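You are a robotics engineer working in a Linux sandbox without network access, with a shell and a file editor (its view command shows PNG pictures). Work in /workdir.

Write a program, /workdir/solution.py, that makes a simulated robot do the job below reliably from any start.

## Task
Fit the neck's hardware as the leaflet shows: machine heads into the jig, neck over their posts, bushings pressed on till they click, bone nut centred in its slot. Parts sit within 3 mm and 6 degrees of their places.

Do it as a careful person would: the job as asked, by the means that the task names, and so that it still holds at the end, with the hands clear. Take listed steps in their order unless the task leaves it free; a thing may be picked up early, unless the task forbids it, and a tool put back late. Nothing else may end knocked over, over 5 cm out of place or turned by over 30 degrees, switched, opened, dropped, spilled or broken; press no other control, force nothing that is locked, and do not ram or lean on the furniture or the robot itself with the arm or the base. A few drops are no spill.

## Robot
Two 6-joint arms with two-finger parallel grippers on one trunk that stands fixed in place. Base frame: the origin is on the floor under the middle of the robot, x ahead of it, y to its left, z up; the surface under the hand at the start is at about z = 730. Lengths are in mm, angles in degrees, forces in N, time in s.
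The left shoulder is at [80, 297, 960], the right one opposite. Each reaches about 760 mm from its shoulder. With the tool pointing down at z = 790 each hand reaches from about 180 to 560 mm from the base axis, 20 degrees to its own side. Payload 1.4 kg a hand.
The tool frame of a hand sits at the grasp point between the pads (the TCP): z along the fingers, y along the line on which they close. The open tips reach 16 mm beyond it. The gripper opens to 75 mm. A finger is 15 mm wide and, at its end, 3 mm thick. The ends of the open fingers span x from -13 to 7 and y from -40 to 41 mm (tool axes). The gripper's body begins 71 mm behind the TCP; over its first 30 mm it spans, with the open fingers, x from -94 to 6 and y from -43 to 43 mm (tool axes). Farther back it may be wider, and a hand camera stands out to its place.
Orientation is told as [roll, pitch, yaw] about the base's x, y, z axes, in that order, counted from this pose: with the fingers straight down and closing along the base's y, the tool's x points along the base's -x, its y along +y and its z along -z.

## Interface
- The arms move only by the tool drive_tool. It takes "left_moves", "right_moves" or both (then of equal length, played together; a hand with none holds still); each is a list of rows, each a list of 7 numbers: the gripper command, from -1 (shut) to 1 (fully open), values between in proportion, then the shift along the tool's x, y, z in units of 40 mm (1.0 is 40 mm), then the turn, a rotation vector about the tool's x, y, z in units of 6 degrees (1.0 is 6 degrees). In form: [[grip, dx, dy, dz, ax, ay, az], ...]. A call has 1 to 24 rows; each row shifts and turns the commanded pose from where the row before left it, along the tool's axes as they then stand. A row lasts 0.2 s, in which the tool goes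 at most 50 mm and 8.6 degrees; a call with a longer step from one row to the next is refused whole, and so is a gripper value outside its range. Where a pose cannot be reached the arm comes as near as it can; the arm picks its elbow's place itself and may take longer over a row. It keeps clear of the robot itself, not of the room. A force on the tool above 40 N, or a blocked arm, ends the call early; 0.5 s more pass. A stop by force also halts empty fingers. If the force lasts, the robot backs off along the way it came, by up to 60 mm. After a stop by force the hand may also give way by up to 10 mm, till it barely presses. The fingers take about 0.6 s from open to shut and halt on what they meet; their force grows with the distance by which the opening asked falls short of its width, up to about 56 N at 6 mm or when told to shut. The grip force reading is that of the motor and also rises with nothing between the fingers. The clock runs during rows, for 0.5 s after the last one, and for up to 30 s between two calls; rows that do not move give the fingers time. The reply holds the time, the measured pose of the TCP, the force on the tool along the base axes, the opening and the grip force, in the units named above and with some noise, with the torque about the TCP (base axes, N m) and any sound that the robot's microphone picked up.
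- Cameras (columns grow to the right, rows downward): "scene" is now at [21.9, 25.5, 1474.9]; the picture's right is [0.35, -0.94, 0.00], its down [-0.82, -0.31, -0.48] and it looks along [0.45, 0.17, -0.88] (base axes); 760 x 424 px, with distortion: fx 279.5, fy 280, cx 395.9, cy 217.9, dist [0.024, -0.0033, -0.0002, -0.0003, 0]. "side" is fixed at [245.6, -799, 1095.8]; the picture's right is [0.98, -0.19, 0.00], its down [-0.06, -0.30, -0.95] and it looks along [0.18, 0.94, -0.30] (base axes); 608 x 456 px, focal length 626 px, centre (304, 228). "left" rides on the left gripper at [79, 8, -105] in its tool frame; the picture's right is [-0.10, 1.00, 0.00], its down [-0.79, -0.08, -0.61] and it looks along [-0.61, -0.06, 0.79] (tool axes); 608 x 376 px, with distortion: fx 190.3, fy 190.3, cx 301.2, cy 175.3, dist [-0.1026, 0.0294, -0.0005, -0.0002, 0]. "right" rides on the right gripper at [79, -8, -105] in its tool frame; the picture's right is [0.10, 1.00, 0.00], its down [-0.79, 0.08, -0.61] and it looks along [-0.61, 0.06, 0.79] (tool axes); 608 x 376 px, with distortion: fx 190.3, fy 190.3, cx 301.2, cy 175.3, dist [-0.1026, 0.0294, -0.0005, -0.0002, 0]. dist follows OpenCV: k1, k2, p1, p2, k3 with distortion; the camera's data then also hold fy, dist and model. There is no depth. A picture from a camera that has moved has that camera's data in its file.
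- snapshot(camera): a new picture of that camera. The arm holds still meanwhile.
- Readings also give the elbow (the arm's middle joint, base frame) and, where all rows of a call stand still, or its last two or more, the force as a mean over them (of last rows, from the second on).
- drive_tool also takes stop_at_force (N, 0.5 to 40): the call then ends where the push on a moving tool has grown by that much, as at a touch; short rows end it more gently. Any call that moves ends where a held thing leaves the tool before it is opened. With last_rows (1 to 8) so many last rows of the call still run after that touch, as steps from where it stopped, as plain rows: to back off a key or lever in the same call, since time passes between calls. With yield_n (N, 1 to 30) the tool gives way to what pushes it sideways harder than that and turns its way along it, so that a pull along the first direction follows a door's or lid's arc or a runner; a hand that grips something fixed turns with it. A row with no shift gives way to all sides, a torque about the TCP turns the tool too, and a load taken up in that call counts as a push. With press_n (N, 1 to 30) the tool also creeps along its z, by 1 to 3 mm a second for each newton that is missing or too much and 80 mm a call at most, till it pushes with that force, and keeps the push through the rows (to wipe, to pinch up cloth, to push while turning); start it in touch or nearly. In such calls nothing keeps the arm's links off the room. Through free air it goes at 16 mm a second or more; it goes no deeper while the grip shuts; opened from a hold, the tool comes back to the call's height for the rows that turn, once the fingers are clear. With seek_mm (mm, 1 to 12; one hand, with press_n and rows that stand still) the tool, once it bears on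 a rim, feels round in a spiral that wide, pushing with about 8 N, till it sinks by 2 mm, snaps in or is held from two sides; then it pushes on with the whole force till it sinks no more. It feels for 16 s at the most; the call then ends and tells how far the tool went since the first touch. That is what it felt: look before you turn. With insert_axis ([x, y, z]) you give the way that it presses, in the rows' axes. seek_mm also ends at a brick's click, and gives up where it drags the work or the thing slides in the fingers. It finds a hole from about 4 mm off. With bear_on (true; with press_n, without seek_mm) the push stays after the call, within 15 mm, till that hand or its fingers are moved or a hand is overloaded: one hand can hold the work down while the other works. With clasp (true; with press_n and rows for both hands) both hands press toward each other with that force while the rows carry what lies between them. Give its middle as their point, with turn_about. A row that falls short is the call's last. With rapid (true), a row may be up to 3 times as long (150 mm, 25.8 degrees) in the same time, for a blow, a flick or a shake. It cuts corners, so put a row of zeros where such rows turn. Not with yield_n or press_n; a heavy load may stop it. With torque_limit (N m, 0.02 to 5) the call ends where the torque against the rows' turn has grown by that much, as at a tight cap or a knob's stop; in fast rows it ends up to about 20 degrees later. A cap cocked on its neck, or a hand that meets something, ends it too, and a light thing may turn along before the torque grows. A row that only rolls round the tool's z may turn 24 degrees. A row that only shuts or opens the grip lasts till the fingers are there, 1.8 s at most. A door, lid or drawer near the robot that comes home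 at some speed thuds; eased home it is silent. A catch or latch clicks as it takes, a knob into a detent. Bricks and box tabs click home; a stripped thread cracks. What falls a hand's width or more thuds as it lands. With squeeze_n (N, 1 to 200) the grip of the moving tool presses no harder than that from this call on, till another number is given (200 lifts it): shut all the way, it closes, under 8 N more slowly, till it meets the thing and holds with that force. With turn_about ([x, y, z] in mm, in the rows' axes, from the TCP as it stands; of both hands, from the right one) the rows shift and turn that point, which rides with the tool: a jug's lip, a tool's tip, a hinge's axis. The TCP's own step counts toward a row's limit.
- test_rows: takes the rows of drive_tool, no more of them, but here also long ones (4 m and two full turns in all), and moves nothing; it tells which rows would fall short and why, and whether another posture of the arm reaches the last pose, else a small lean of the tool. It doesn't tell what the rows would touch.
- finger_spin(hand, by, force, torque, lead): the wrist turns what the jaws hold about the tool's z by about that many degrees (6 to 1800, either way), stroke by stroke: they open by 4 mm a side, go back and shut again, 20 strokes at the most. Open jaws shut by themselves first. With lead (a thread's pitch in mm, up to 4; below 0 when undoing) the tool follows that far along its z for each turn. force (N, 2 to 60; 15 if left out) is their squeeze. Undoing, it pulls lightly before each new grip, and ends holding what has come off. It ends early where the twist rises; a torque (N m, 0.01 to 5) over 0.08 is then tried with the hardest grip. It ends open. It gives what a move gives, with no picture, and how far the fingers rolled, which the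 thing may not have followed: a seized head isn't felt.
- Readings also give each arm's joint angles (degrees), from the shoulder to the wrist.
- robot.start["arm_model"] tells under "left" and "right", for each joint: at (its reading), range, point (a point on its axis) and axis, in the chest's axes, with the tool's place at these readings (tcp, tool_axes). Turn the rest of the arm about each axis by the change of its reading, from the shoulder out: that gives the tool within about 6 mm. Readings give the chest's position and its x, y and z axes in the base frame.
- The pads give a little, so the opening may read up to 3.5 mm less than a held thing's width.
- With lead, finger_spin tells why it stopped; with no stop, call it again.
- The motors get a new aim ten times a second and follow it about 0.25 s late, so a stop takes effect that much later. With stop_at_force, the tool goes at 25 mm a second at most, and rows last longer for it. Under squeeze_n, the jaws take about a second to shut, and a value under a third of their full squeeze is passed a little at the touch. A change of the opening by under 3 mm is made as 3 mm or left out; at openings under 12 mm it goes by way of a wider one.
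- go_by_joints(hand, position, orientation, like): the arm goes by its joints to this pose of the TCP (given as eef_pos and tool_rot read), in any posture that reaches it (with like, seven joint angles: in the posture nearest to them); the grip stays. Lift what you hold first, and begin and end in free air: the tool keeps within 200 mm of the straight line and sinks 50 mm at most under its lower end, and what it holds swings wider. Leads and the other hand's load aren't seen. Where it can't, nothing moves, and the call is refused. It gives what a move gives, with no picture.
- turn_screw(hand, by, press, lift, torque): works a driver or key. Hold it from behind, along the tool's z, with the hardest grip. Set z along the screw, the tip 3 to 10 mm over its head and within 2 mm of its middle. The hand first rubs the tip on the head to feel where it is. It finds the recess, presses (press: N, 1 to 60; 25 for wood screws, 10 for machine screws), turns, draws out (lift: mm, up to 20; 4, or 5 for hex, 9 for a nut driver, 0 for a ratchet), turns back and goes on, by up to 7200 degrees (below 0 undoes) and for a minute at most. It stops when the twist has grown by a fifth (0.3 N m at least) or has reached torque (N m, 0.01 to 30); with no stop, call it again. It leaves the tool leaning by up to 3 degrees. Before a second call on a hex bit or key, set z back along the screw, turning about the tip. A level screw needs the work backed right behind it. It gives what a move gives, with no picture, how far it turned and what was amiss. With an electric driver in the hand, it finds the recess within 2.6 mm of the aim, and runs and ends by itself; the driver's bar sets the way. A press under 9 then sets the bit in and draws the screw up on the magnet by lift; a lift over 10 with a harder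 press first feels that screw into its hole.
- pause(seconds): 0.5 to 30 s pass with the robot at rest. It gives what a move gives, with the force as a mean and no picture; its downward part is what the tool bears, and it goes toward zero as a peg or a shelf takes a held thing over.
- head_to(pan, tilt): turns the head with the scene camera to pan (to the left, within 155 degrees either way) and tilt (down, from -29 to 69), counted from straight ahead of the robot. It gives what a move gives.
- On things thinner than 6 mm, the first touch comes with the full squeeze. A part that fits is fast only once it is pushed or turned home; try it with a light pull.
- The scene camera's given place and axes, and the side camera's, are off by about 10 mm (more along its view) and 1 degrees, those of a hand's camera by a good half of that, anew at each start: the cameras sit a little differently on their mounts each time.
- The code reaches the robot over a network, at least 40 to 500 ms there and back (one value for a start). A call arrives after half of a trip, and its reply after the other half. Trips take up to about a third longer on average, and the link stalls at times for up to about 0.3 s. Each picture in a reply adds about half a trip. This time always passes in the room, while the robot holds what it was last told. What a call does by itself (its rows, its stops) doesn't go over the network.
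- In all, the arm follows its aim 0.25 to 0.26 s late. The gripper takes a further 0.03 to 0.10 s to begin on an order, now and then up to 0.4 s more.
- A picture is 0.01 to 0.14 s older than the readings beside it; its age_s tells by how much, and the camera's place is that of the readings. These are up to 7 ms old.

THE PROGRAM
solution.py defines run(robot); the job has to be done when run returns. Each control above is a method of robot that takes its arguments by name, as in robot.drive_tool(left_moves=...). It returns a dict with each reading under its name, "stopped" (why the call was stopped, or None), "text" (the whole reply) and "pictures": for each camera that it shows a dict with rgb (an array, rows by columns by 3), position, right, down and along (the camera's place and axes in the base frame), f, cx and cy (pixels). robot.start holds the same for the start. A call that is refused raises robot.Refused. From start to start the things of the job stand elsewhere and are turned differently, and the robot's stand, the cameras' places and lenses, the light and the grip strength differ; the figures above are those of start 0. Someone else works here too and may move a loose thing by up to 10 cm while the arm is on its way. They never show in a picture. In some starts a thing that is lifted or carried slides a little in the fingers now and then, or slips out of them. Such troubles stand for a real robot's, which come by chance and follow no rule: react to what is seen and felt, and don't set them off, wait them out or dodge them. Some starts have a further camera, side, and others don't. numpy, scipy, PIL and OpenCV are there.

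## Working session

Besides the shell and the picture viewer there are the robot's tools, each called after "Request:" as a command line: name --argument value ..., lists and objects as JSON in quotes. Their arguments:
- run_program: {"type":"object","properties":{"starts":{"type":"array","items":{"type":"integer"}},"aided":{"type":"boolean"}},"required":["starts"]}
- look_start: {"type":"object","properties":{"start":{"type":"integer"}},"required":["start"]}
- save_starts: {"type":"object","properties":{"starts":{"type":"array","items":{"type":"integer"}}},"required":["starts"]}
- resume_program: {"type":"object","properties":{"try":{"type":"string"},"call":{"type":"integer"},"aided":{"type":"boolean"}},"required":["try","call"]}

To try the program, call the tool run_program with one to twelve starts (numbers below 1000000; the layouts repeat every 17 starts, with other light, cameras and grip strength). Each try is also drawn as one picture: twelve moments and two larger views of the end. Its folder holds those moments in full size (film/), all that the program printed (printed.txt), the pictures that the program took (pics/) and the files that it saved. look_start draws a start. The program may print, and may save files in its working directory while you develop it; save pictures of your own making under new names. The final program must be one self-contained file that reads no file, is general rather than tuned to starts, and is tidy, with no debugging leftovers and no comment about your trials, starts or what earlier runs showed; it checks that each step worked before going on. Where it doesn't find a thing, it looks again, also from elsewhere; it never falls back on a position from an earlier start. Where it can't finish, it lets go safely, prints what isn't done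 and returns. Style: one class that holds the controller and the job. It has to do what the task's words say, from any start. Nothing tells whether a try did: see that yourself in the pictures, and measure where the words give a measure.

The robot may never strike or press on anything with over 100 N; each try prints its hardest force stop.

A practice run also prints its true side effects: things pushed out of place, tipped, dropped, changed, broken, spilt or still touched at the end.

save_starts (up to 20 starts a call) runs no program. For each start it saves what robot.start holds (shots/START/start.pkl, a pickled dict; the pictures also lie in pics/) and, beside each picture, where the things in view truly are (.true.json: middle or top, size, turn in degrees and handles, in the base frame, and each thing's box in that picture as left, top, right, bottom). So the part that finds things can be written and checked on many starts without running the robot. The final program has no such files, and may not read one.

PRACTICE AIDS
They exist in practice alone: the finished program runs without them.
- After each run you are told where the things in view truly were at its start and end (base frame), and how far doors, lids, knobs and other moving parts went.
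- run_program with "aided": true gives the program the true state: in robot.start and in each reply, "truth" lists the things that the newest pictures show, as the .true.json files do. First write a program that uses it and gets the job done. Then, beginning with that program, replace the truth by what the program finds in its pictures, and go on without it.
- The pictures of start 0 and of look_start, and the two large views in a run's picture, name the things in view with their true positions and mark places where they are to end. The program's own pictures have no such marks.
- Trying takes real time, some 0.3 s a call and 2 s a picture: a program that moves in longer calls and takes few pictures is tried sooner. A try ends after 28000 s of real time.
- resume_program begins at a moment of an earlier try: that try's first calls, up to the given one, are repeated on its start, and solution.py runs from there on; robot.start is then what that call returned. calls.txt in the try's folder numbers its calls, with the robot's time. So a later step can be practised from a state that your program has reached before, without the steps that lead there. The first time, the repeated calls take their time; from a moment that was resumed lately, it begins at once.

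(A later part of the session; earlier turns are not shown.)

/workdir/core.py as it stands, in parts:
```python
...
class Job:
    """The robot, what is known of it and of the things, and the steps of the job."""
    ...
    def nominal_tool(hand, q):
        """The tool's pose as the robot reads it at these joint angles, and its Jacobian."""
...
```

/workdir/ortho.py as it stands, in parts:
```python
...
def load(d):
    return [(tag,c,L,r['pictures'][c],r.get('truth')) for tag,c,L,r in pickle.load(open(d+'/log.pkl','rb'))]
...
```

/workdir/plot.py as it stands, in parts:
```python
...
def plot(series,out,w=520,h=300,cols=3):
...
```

```bash
cd /workdir && cat runs/017_start*/log.txt | cut -c1-200 | head -30; cat plot.py; python - <<'E'
import pickle,numpy as np
np.set_printoptions(suppress=True,linewidth=220,precision=2);D=np.pi/180
for s in (0,8,3,11):
    rec=pickle.load(open(f'/workdir/runs/017_start{s}/rec.pkl','rb'))
    for k in (0,1):
        for p in range(3):
            R=rec[36*p+1:36*p+36];o=f'{s:2d} {"LR"[k]} {p} '
            for jn in range(6):
                e=np.array([(r[1][k][-1][jn]-r[2][k][jn],r[2][k][jn]-r[0][k][jn],r[1][k][-1][jn]-r[0][k][jn]) for r in R])/D
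                up=e[(e[:,1]>.25)&(e[:,2]>0),0];dn=e[(e[:,1]<-.25)&(e[:,2]<0),0]
                o+=f'| {(up.mean()+dn.mean())/2:5.2f} {(up.mean()-dn.mean())/2:4.2f} s{np.sqrt((up.var()+dn.var())/2):4.2f} '
            print(o)
E
```

```text
gbj [0.2 0.8 0.  0.  0.  0.1] 0.7999999999999972
gbj [ 0.2 -0.4  0.1  0.   0.   0. ] 0.8999999999999915
end 299.1 cpu 2.170356339
gbj [ 0.1 -0.1  0.   0.  -0.1 -0. ] 0.7999999999999972
gbj [ 0.1 -0.4 -0.1 -0.   0.  -0.1] 0.7999999999999972
end 289.2 cpu 2.092607585
gbj [0.  0.1 0.  0.  0.  0. ] 0.7999999999999972
gbj [ 0.1 -0.8  0.2 -0.   0.  -0.1] 0.8999999999999915
end 300.6 cpu 2.074278708
gbj [0.  0.1 0.  0.  0.  0. ] 0.7999999999999972
gbj [ 0.1 -0.2 -0.1  0.   0.   0. ] 0.7999999999999972
end 290.2 cpu 2.142566586
import cv2,numpy as np
def plot(series,out,w=520,h=300,cols=3):
    ims=[]
    for title,ss in series:
        im=np.full((h,w,3),255,'u1');X=np.concatenate([np.asarray(s[0],float) for s in ss]);Y=np.concatenate([np.asarray(s[1],float) for s in ss])
        x0,x1,y0,y1=X.min(),X.max()+1e-9,Y.min(),Y.max()+1e-9
        f=lambda x,y:(int(40+(x-x0)/(x1-x0)*(w-50)),int(h-20-(y-y0)/(y1-y0)*(h-40)))
        for y in np.linspace(y0,y1,6): cv2.line(im,f(x0,y),f(x1,y),(230,230,230));cv2.putText(im,'%.2f'%y,(0,f(x0,y)[1]),0,.35,(0,0,0))
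        for x in np.linspace(x0,x1,6): cv2.putText(im,'%.1f'%x,(f(x,y0)[0]-10,h-5),0,.35,(0,0,0))
        for s,c in zip(ss,[(255,0,0),(0,0,255),(0,160,0),(0,0,0),(200,0,200),(0,160,200)]*5):
            P=[f(x,y) for x,y in zip(s[0],s[1])]
            if len(s)<3:
                for a,b in zip(P,P[1:]): cv2.line(im,a,b,c,1,cv2.LINE_AA)
            for a in P: cv2.circle(im,a,2,c,-1)
        cv2.putText(im,title,(50,12),0,.45,(0,0,0));ims.append(im)
    while len(ims)%cols: ims.append(ims[0]*0)
    cv2.imwrite(out,np.vstack([np.hstack(ims[i:i+cols]) for i in range(0,len(ims),cols)]))
 0 L 0 | -0.06 0.43 s0.12 | -0.25 1.08 s0.10 |  0.07 0.94 s0.21 | -0.19 0.73 s0.15 | -0.02 0.78 s0.14 |  0.01 0.66 s0.12 
 0 L 1 | -0.04 0.39 s0.09 | -0.19 1.59 s0.15 | -0.31 0.86 s0.29 |  0.09 0.76 s0.26 | -0.02 0.79 s0.13 | -0.03 0.65 s0.13 
 0 L 2 | -0.00 0.39 s0.12 | -0.34 1.74 s0.17 | -0.11 0.91 s0.30 | -0.10 0.90 s0.26 |  0.03 0.77 s0.11 | -0.00 0.69 s0.11 
 0 R 0 |  0.02 0.43 s0.09 | -0.14 1.06 s0.13 | -0.12 0.89 s0.16 | -0.07 0.58 s0.16 | -0.07 0.89 s0.11 |  0.04 0.71 s0.12 
 0 R 1 |  0.09 0.40 s0.13 | -0.31 1.60 s0.17 | -0.20 0.94 s0.30 |  0.03 0.71 s0.25 |  0.07 0.91 s0.14 |  0.07 0.70 s0.14 
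 0 R 2 |  0.09 0.40 s0.12 | -0.42 1.82 s0.23 | -0.19 0.97 s0.32 |  0.20 0.75 s0.27 |  0.09 0.87 s0.12 |  0.04 0.73 s0.12 
 8 L 0 | -0.09 0.42 s0.12 | -0.09 0.98 s0.14 | -0.29 0.91 s0.20 | -0.03 0.65 s0.18 | -0.02 0.69 s0.15 | -0.09 0.68 s0.15 
 8 L 1 | -0.12 0.39 s0.09 | -0.37 1.48 s0.21 |  0.13 0.80 s0.32 | -0.22 0.67 s0.26 |  0.01 0.69 s0.12 | -0.02 0.67 s0.13 
 8 L 2 | -0.10 0.35 s0.13 | -0.63 1.65 s0.21 |  0.50 0.75 s0.40 | -0.32 0.77 s0.29 |  0.03 0.64 s0.14 |  0.05 0.63 s0.10 
 8 R 0 |  0.05 0.51 s0.13 | -0.15 1.05 s0.15 | -0.14 0.98 s0.20 |  0.04 0.81 s0.18 | -0.00 0.87 s0.13 |  0.03 0.82 s0.13 
 8 R 1 |  0.07 0.46 s0.12 | -0.31 1.48 s0.20 | -0.15 0.91 s0.27 | -0.01 0.93 s0.20 |  0.04 0.92 s0.13 |  0.01 0.83 s0.13 
 8 R 2 |  0.08 0.43 s0.13 | -0.45 1.73 s0.29 | -0.03 0.95 s0.41 | -0.00 1.03 s0.28 | -0.00 0.90 s0.15 | -0.04 0.81 s0.10 
 3 L 0 |  0.10 0.49 s0.12 |  0.02 1.08 s0.23 | -0.14 0.83 s0.21 | -0.14 0.84 s0.19 | -0.01 0.77 s0.14 |  0.03 0.69 s0.16 
 3 L 1 |  0.00 0.40 s0.12 | -0.34 1.58 s0.27 | -0.03 0.90 s0.34 | -0.10 0.91 s0.21 | -0.01 0.78 s0.10 |  0.03 0.68 s0.12 
 3 L 2 |  0.00 0.39 s0.09 | -0.69 1.70 s0.22 |  0.40 0.62 s0.33 | -0.25 1.07 s0.32 |  0.10 0.79 s0.11 |  0.12 0.65 s0.09 
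 3 R 0 | -0.02 0.47 s0.13 | -0.11 1.09 s0.17 | -0.18 0.91 s0.18 | -0.08 0.86 s0.18 |  0.05 0.70 s0.11 | -0.04 0.82 s0.18 
 3 R 1 |  0.06 0.40 s0.16 | -0.29 1.60 s0.12 | -0.17 0.88 s0.26 | -0.08 0.88 s0.17 |  0.07 0.64 s0.13 |  0.13 0.81 s0.13 
 3 R 2 |  0.11 0.40 s0.13 | -0.39 1.71 s0.27 | -0.13 0.86 s0.38 |  0.01 1.03 s0.24 |  0.18 0.69 s0.13 |  0.13 0.83 s0.14 
11 L 0 |  0.15 0.34 s0.16 | -0.26 1.04 s0.18 | -0.03 0.83 s0.21 | -0.11 0.87 s0.16 |  0.04 0.87 s0.12 |  0.14 0.75 s0.16 
11 L 1 | -0.03 0.30 s0.13 | -0.35 1.58 s0.20 | -0.14 0.85 s0.31 | -0.03 0.83 s0.27 | -0.03 0.85 s0.13 |  0.09 0.76 s0.10 
11 L 2 | -0.03 0.28 s0.12 | -0.47 1.76 s0.18 |  0.10 0.91 s0.38 | -0.15 1.06 s0.26 |  0.04 0.87 s0.16 |  0.06 0.78 s0.14 
11 R 0 | -0.20 0.41 s0.15 | -0.17 0.98 s0.15 | -0.04 0.94 s0.18 | -0.14 0.80 s0.15 | -0.09 0.86 s0.12 | -0.18 0.75 s0.22 
11 R 1 |  0.07 0.34 s0.13 | -0.11 1.45 s0.20 | -0.48 0.85 s0.36 |  0.13 0.87 s0.25 |  0.12 0.84 s0.12 |  0.06 0.75 s0.11 
11 R 2 |  0.06 0.35 s0.13 |  0.24 1.70 s0.25 | -0.97 0.97 s0.40 |  0.38 1.00 s0.29 |  0.10 0.86 s0.17 | -0.03 0.73 s0.11 
```

```bash
cd /workdir && python - <<'E'
import pickle,numpy as np
from plot import plot
np.set_printoptions(suppress=True,linewidth=220,precision=2);D=np.pi/180
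S=[]
for s,k in ((8,0),(11,1),(0,1)):
    rec=pickle.load(open(f'/workdir/runs/017_start{s}/rec.pkl','rb'))
    for p in (0,2):
        R=rec[36*p+1:36*p+36]
        E=np.array([r[1][k][-1]-r[2][k] for r in R])/D;M=np.array([r[2][k]-r[0][k] for r in R])/D;C=np.array([r[1][k][-1]-r[0][k] for r in R])/D
        n=np.array([len(r[1][k])-5 for r in R]);res=np.full(E.shape,np.nan)
        for jn in range(6):
            for sg in (1,-1):
                m=(M[:,jn]*sg>.25)&(C[:,jn]*sg>0);res[m,jn]=E[m,jn]-E[m,jn].mean()
        ok=~np.isnan(res[:,1:4]).any(1);print(s,k,p,np.corrcoef(res[ok,1:4].T)[np.triu_indices(3,1)],ok.sum())
        for jn in (1,2,3):
            if p==2 or s==8: S.append((f'{s} {k} p{p} j{jn}: |cmd| vs |lag|',[(np.abs(C[(n==v),jn]),(E[:,jn]*np.sign(C[:,jn]))[n==v],0) for v in (2,4,8)]))
plot(S,'v/p.png',420,240)
E
```

```text
8 0 0 [-0.41  0.31 -0.7 ] 35
8 0 2 [-0.42  0.43 -0.7 ] 17
11 1 0 [-0.32 -0.08 -0.53] 35
11 1 2 [-0.67  0.43 -0.59] 22
0 1 0 [-0.27  0.19 -0.7 ] 35
0 1 2 [-0.65  0.63 -0.61] 26
```

View /workdir/v/p.png

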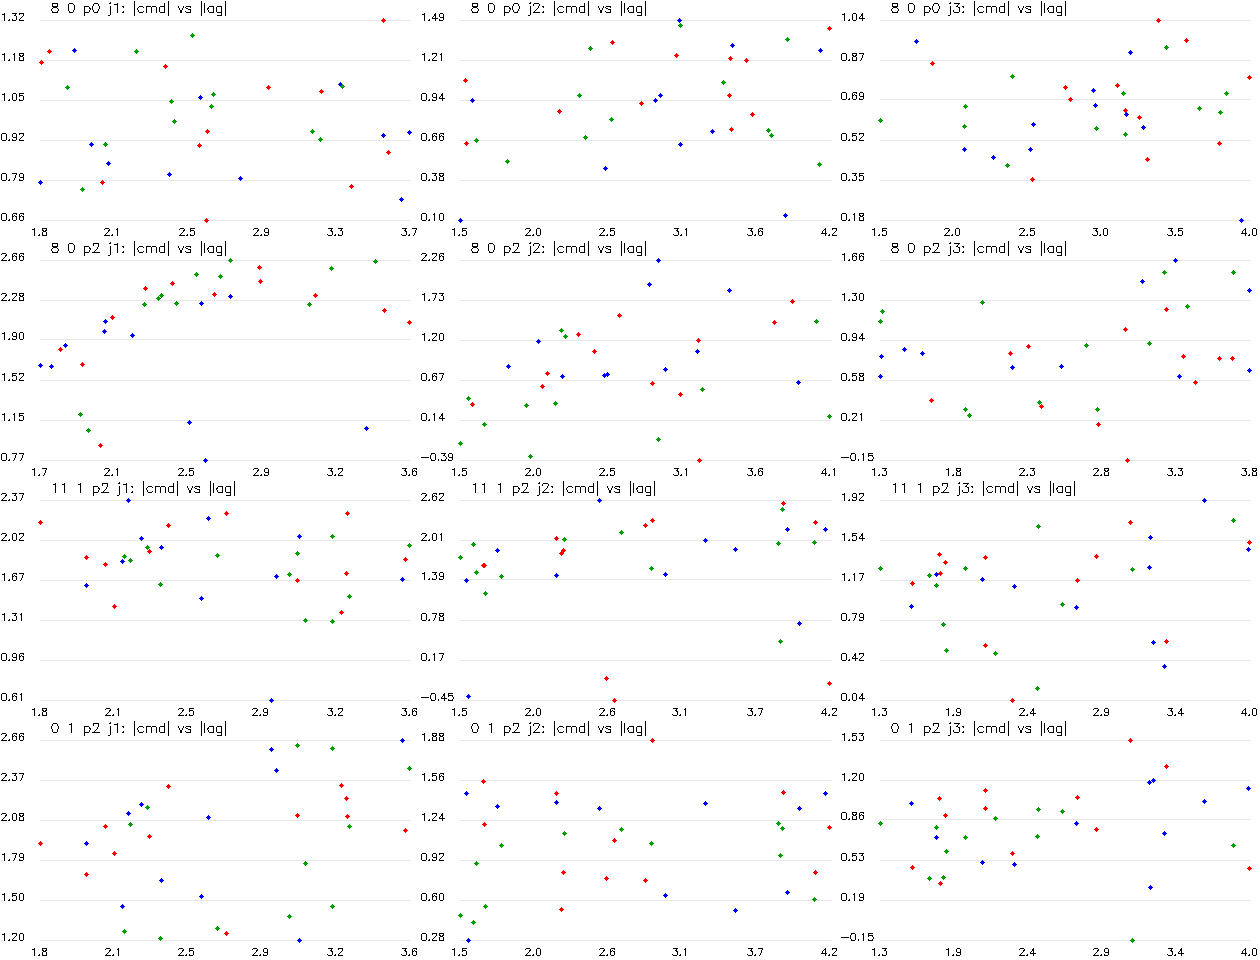

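```bash
cd /workdir && cat > t.py <<'E'
import pickle,numpy as np
from plot import plot
from core import *
np.set_printoptions(suppress=True,linewidth=220,precision=2);D=np.pi/180
S=[]
for s,k in ((8,0),(11,1),(0,1),(3,0)):
    j=Job(SimpleNamespace(start=pickle.load(open(f'shots/{s}/start.pkl','rb'))));h=j.hands[k]
    rec=pickle.load(open(f'/workdir/runs/017_start{s}/rec.pkl','rb'))
    E=np.array([r[1][k][-1]-r[2][k] for r in rec])/D;M=np.array([r[2][k]-r[0][k] for r in rec])/D;C=np.array([r[1][k][-1]-r[0][k] for r in rec])/D
    res=np.zeros(E.shape);ok=(M*np.sign(C)>.2)
    for p in range(3):
        sl=slice(36*p,36*p+36)
        for jn in range(6):
            e,c,o=E[sl,jn],np.sign(C[sl,jn]),ok[sl,jn];half=(e[o&(c>0)].mean()-e[o&(c<0)].mean())/2;res[sl,jn]=e-half*c
    X=[]
    for r,e in zip(rec,res):
        T,J=j.nominal_tool(h,r[2][k]);v=J@e*D;X.append(np.r_[T[:3,:3].T@v[:3],T[:3,:3].T@v[3:]/D])
    X=np.array(X);i=np.flatnonzero(ok[:,1:4].all(1))
    S+=[(f'{s} shift tool xyz',[(i,X[i,a]) for a in range(3)]),(f'{s} turn',[(i,X[i,a]) for a in range(3,6)]),('joints 1 2 3',[(i,res[i,a]) for a in(1,2,3)])]
plot(S,'v/p.png',440,240)
E
python t.py
```

```text
(no output)
```

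View /workdir/v/p.png

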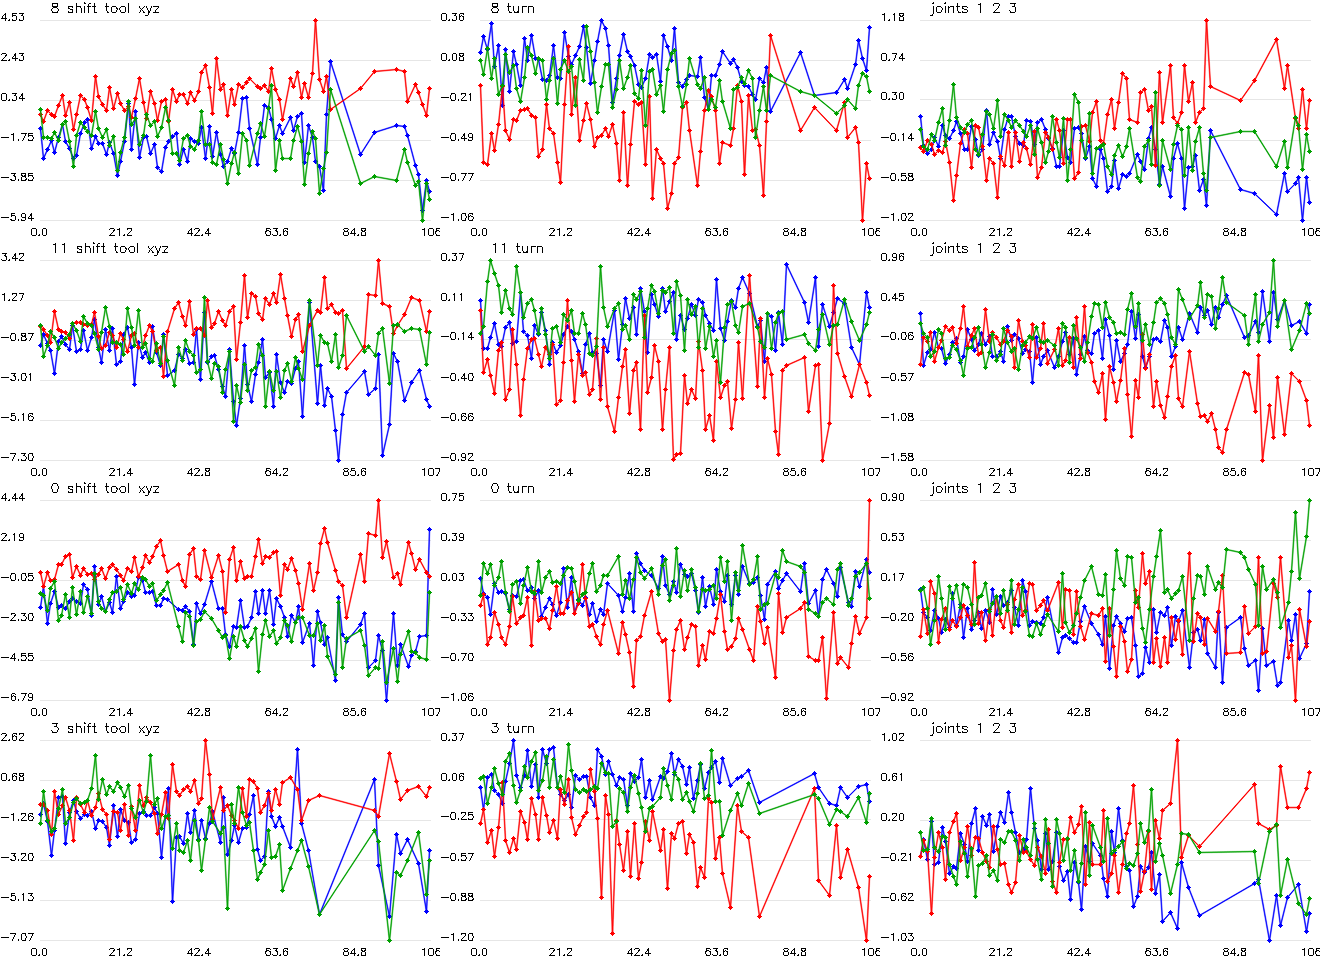

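```bash
cd /workdir && ls && wc -l src/*.py dev/*.py && cat src/a_geom.py src/b_shapes.py
```

```text
base.py
core.py
dev
dump.py
fing.py
finger.pkl
fit1.py
fit2.py
g.pkl
geo.py
kin.py
mk.py
mk.sh
mont.py
old
ortho.py
pics
plot.py
poses.pkl
poses2.pkl
runs
shots
solution.py
src
start0
t.py
tab.py
v
vis.py
   93 src/a_geom.py
  189 src/b_shapes.py
  121 src/c_image.py
  198 src/d_state.py
  127 src/e_motion.py
   57 dev/dbg.py
   27 dev/x1.py
   41 dev/x2.py
   28 dev/x3.py
   40 dev/x4.py
   47 dev/x5.py
   26 dev/x6.py
  994 total
"""Fits the hardware of a guitar neck: machine heads, neck, bushings and nut.

Every thing is a set of convex solids whose edges are matched to the pictures. One Kalman filter
holds the places of all things together with the errors of the arms and cameras. The arms are
commanded joint by joint, with their friction and softness allowed for.
Lengths are in mm and forces in N; poses are 4 x 4 matrices.
"""
from types import SimpleNamespace

import cv2
import numpy as np
from scipy.spatial import ConvexHull
from scipy.spatial.transform import Rotation

DEG = np.pi / 180
UP = np.array([0.0, 0.0, 1.0])


# ------------------------------------------------------------------ rigid motions

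def cross_matrix(v):
    return np.array([[0, -v[2], v[1]], [v[2], 0, -v[0]], [-v[1], v[0], 0]])


def turn(vector):
    """Rotation matrix of a rotation vector."""
    angle = np.linalg.norm(vector)
    k = cross_matrix(np.asarray(vector) / max(angle, 1e-12))
    return np.eye(3) + np.sin(angle) * k + (1 - np.cos(angle)) * k @ k


def pose(at=(0, 0, 0), axes=np.eye(3)):
    out = np.eye(4)
    out[:3, :3], out[:3, 3] = axes, at
    return out


def flat(x=0.0, y=0.0, z=0.0, yaw=0.0):
    """An upright pose; yaw in degrees."""
    return pose((x, y, z), turn(UP * yaw * DEG))


def invert(t):
    return pose(-t[:3, :3].T @ t[:3, 3], t[:3, :3].T)


def carry(t, points):
    return np.asarray(points, float) @ t[:3, :3].T + t[:3, 3]


def twist(six):
    """Pose of a shift followed by a rotation vector."""
    return pose(six[:3], turn(six[3:]))


def untwist(t):
    return np.r_[t[:3, 3], Rotation.from_matrix(t[:3, :3]).as_rotvec()]


def gap(goal, now):
    """Shift and rotation vector from one pose to another, along their common parent's axes."""
    return untwist(pose(goal[:3, 3] - now[:3, 3], goal[:3, :3] @ now[:3, :3].T))


def adjoint(t):
    """Turns a small twist of a frame into the same motion told in the frame's parent."""
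    out = np.kron(np.eye(2), t[:3, :3])
    out[:3, 3:] = cross_matrix(t[:3, 3]) @ t[:3, :3]
    return out


def yaw_of(t):
    return np.arctan2(t[1, 0], t[0, 0]) / DEG


def lean_of(t):
    return np.arccos(np.clip(t[2, 2], -1, 1)) / DEG


def wrap(degrees):
    return (degrees + 180) % 360 - 180


def spread(shift, angle):
    """Six standard deviations from mm and degrees, each one number or three."""
    return np.r_[np.ones(3) * shift, np.ones(3) * angle * DEG]


def attitude(yaw, tilt):
    """Tool axes with a level closing line: fingers tilted away from the camera, then turned."""
    return turn(UP * yaw * DEG) @ turn((0, -tilt * DEG, 0)) @ np.diag([-1.0, 1.0, -1.0])


# ------------------------------------------------------------------ shapes of the things

COLOURS = {
    "unknown": (np.nan,) * 3, "table": (225, 190, 140), "felt": (75, 125, 95),
    "ply": (230, 190, 125), "ply side": (105, 80, 45), "steel": (180, 185, 190),
    "black": (50, 50, 55), "cork": (215, 155, 95), "cork side": (125, 85, 50),
    "maple": (230, 190, 105), "maple side": (125, 95, 40), "rosewood": (110, 80, 68),
    "rosewood side": (55, 35, 22), "hole": (55, 40, 22), "bone": (235, 235, 228),
    "bone side": (160, 160, 148), "ivory": (240, 235, 205), "ivory side": (160, 155, 125),
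    "chrome": (225, 225, 220), "chrome side": (105, 125, 100), "brass": (215, 175, 65),
    "brass side": (80, 85, 25), "peg": (95, 70, 45)}
MATERIALS = list(COLOURS)
PALETTE = np.array(list(COLOURS.values()), float)

BOARD_HALF = (165.0, 370.0)
BOARD_THICKNESS = 9.0
POST_ROW, POST_PITCH, POST_HEIGHT = 21.0, 37.0, 37.0
POCKET_FLOOR, POCKET_RIM = 15.0, 21.0
HOUSING_HEIGHT = 11.0
STOCK_THICKNESS = 14.0
NUT_SLOT = (0.0, 92.0, 20.0)

# The outline of a finger: tool z, outer y, back edge x, inner y (y counted from the pad).
FINGER = np.array([
    (15, 2.79, -7.2, 0.20), (12, 3.46, -9.9, 0.19), (8, 4.23, -13.5, 0.20), (3, 5.13, -18.0, 0.20),
    (-3, 6.14, -23.0, 0.48), (-10, 7.41, -28.8, 0.81), (-18, 10.36, -35.1, 1.43),
    (-27, 14.23, -42.0, 2.04), (-36, 17.97, -48.8, 2.59), (-44, 21.32, -54.8, 3.07)])
FINGER_FRONT, FINGER_TIP = 5.85, 16.0


def box(x0, x1, y0, y1, corner=0.0):
    (x0, x1), (y0, y1), c = sorted((x0, x1)), sorted((y0, y1)), corner
    if not c:
        return [(x0, y0), (x1, y0), (x1, y1), (x0, y1)]
    return [(x0 + c, y0), (x1 - c, y0), (x1, y0 + c), (x1, y1 - c),
            (x1 - c, y1), (x0 + c, y1), (x0, y1 - c), (x0, y0 + c)]


def disc(x, y, radius, sides=14):
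    angle = np.arange(sides) * 2 * np.pi / sides
    radius *= 2 / (1 + np.cos(np.pi / sides))
    return np.c_[x + radius * np.cos(angle), y + radius * np.sin(angle)]


def prism(outline, low, high, top, side=None, edges="top bottom upright", step=3.0):
    """A convex solid over an anticlockwise outline, with points along the named edges."""
    outline = np.array(outline, float)
    count = len(outline)
    lower, upper = (np.c_[outline, np.full(count, z)] for z in (low, high))
    sides = np.cross(np.roll(lower, -1, 0) - lower, UP)
    normals = np.vstack([UP, -UP, sides / np.linalg.norm(sides, axis=1, keepdims=True)])
    ends = {"top": (upper, np.roll(upper, -1, 0)), "bottom": (lower, np.roll(lower, -1, 0)),
            "upright": (lower, upper)}
    samples = []
    for name in edges.split():
        for a, b in zip(*ends[name]):
            length = np.linalg.norm(b - a)
            n = max(1, round(length / step))
            samples += [np.r_[a + (b - a) * (i + 0.5) / n, (b - a) / n] for i in range(n)]
    return (np.c_[normals, (normals * np.vstack([upper[0], lower[0], lower])).sum(1)],
            [top] + [side or top] * (count + 1), samples, np.vstack([lower, upper]))


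def hull(points, material):
    planes = np.unique(ConvexHull(points).equations.round(5), axis=0) * [1, 1, 1, -1]
    return planes, [material] * len(planes), [], np.array(points, float)


def shape(solids):
    """Joins solids: their planes, the planes' materials, edge points and edge pieces."""
    samples = np.array([s for solid in solids for s in solid[2]]).reshape(-1, 6)
    return SimpleNamespace(
        planes=np.vstack([solid[0] for solid in solids]),
        materials=np.array([MATERIALS.index(m) for solid in solids for m in solid[1]]),
        first=np.cumsum([0] + [len(solid[0]) for solid in solids[:-1]]),
        corners=np.vstack([solid[3] for solid in solids]),
        points=samples[:, :3], pieces=samples[:, 3:])


def board_shape():
    x, y = BOARD_HALF
    return shape([prism(box(-3000, 3000, -3000, 3000), -30, -BOARD_THICKNESS, "table", edges=""),
                  prism(box(-x, x, -y, y), -BOARD_THICKNESS, 0, "felt", "ply side", "top", 8)])


def jig_shape():
    """Origin under the middle of the pockets, y toward the heel."""
    solids = [prism(box(-48, 48, -75, 75, 3), 0, 12, "ply", "ply side", "top bottom", 5),
              prism(box(-36, 36, 70, 572), 0, 12, "ply", "ply side", "top bottom", 8),
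              prism(box(-39, 39, -56, 56), 12, POCKET_FLOOR, "steel", edges="top", step=4),
              prism(box(-29, 29, 493.5, 553.5), 12, 26, "cork", "cork side", step=4)]
    near, far, half, wall = 11.55, 34.35, 10.4, 3.7
    walls = [(near - wall, near, -half, half), (near - wall, far + wall, -half - wall, -half),
             (near - wall, far + wall, half, half + wall), (far, far + wall, -1, half),
             (far, far + wall, -half, -9)]
    for side in (-1, 1):
        solids.append(prism(box(side * 29.5, side * 35.5, 507, 546), 12, 37.5, "black", step=4))
        solids += [prism(box(side * x0, side * x1, y + y0, y + y1), POCKET_FLOOR, POCKET_RIM, "black",
                         step=4) for y in (-POST_PITCH, 0, POST_PITCH) for x0, x1, y0, y1 in walls]
    return shape(solids)


def neck_shape():
    """Origin under the middle of the holes, y toward the heel."""
    stock = [(0, -80), (36.2, -61.4), (36.2, 58.9), (24, 72), (-24, 72), (-36.2, 58.9),
             (-35.3, -52), (-30, -67.2)]
    rims = "top bottom"
    solids = [
        prism(stock, 0, STOCK_THICKNESS, "maple", "maple side", rims, 4),
        prism([(-24, 72), (24, 72), (21.5, 86), (-21.5, 86)], 0, STOCK_THICKNESS, "maple",
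              "maple side", rims, 4),
        prism([(-21.5, 85), (21.5, 85), (28, 558.4), (-28, 558.4)], 8, 19.9, "maple", "maple side", ""),
        prism([(-21.55, 94.8), (21.55, 94.8), (28.05, 558.4), (-28.05, 558.4)], 19, 25, "rosewood",
              "rosewood side", "top", 8),
        prism(box(-21.5, 21.5, 85, 89.3), 19.9, 23.5, "rosewood", "rosewood side", rims, 4)]
    solids += [prism(disc(x, y, 5.0), STOCK_THICKNESS - 1, STOCK_THICKNESS + 0.02, "hole", edges="top")
               for x in (-POST_ROW, POST_ROW) for y in (-POST_PITCH, 0, POST_PITCH)]
    frets = 94.7 + 648.5 * (1 - 2 ** (-np.arange(23) / 12))
    solids += [prism(disc(0, frets[n - 1:n + 1].mean(), 3.2, 8), 24, 25.03, "bone", edges="top")
               for n in (3, 5, 7, 9, 15, 17, 19, 21)]
    return shape(solids)


def head_shape(shaft):
    """Origin under the post, x toward the key, whose shaft runs at y = shaft."""
    return shape([
        prism(box(-8.2, 12.2, -9.2, 9.2), 0, HOUSING_HEIGHT, "chrome", "chrome side", "top", 2.5),
        prism(disc(0, 0, 4.5, 8), HOUSING_HEIGHT, 15, "unknown", edges=""),
        prism(disc(0, 0, 3, 10), 15, POST_HEIGHT - 3, "chrome side", edges="upright"),
        prism(disc(0, 0, 2.4, 8), POST_HEIGHT - 3, POST_HEIGHT - 1, "chrome", edges="top", step=2),
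        prism(box(13, 28, shaft - 1.5, shaft + 1.5), 5.5, 7.5, "chrome", edges="top", step=2.5),
        prism(box(28.5, 40.5, shaft - 8.5, shaft + 8.5, 1.5), 4, 9, "ivory", "ivory side",
              "top bottom", 2.5)])


def bushing_shape():
    """Origin in the middle of the shank's end."""
    return shape([prism(disc(0, 0, 4.7), 0, 7, "brass side", edges="bottom upright", step=2),
                  prism(disc(0, 0, 7.5), 7, 9.5, "brass side", edges="", step=2),
                  prism(disc(0, 0, 6.6), 9, 10, "brass", edges="top", step=2),
                  prism(disc(0, 0, 3.2, 12), 9, 10.02, "hole", edges="top", step=2)])


def nut_shape():
    """Origin in the middle of the underside, x along its length."""
    return shape([prism(box(-21.5, 21.5, -2.5, 2.5), 0, 10, "bone", "bone side", step=2.5)])


def gripper_shape(opening, grow=0.0):
    """Fingers and body in the tool frame, grown by a margin."""
    outline = np.vstack([(FINGER_TIP, 2.6, -6.5, 0.2), FINGER, (-58, 28, -100, 3)])
    solids = [prism(box(-100, 8, -48, 48), -100, -58, "unknown", edges="")]
    for side in (-1, 1):
        for part in (outline[[0, 4, 6]], outline[[6, 10]], outline[10:]):
            points = [(x, side * (opening / 2 + y), z + grow) for z, outer, back, inner in part
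                      for x in (FINGER_FRONT + grow, back - grow) for y in (inner - grow, outer + grow)]
            solids.append(hull(points, "unknown"))
    return shape(solids)


def cast(scene, origin, rays):
    """How far along each ray the (shape, pose) pairs are first hit, and on which material."""
    depth, material = np.full(len(rays), np.inf), np.zeros(len(rays), int)
    for form, place in scene:
        start, way = carry(invert(place), origin), rays @ place[:3, :3]
        way[np.abs(way) < 1e-9] = 1e-9
        ends = (np.array([form.corners.min(0), form.corners.max(0)])[:, None] - start) / way
        near = np.flatnonzero(ends.min(0).max(1) < np.minimum(ends.max(0).min(1), depth))
        if not len(near):
            continue
        slope = (way[near] @ form.planes[:, :3].T).astype("f4")
        slope[np.abs(slope) < 1e-7] = 1e-7
        reach = (form.planes[:, 3] - form.planes[:, :3] @ start).astype("f4") / slope
        inward = np.where(slope < 0, reach, -np.inf)
        enter = np.maximum.reduceat(inward, form.first, 1)
        leave = np.minimum.reduceat(np.where(slope > 0, reach, np.inf), form.first, 1)
        first = np.where((enter < leave) & (enter > 0), enter, np.inf).min(1)
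        hit = first < depth[near]
        depth[near[hit]] = first[hit]
        material[near[hit]] = form.materials[np.abs(inward[hit] - first[hit, None]).argmin(1)]
    return depth, material


def distance(form, points):
    """Lower bound of each point's distance from a shape; below zero inside."""
    outside = points @ form.planes[:, :3].T - form.planes[:, 3]
    return np.maximum.reduceat(outside, form.first, 1).min(1)
```

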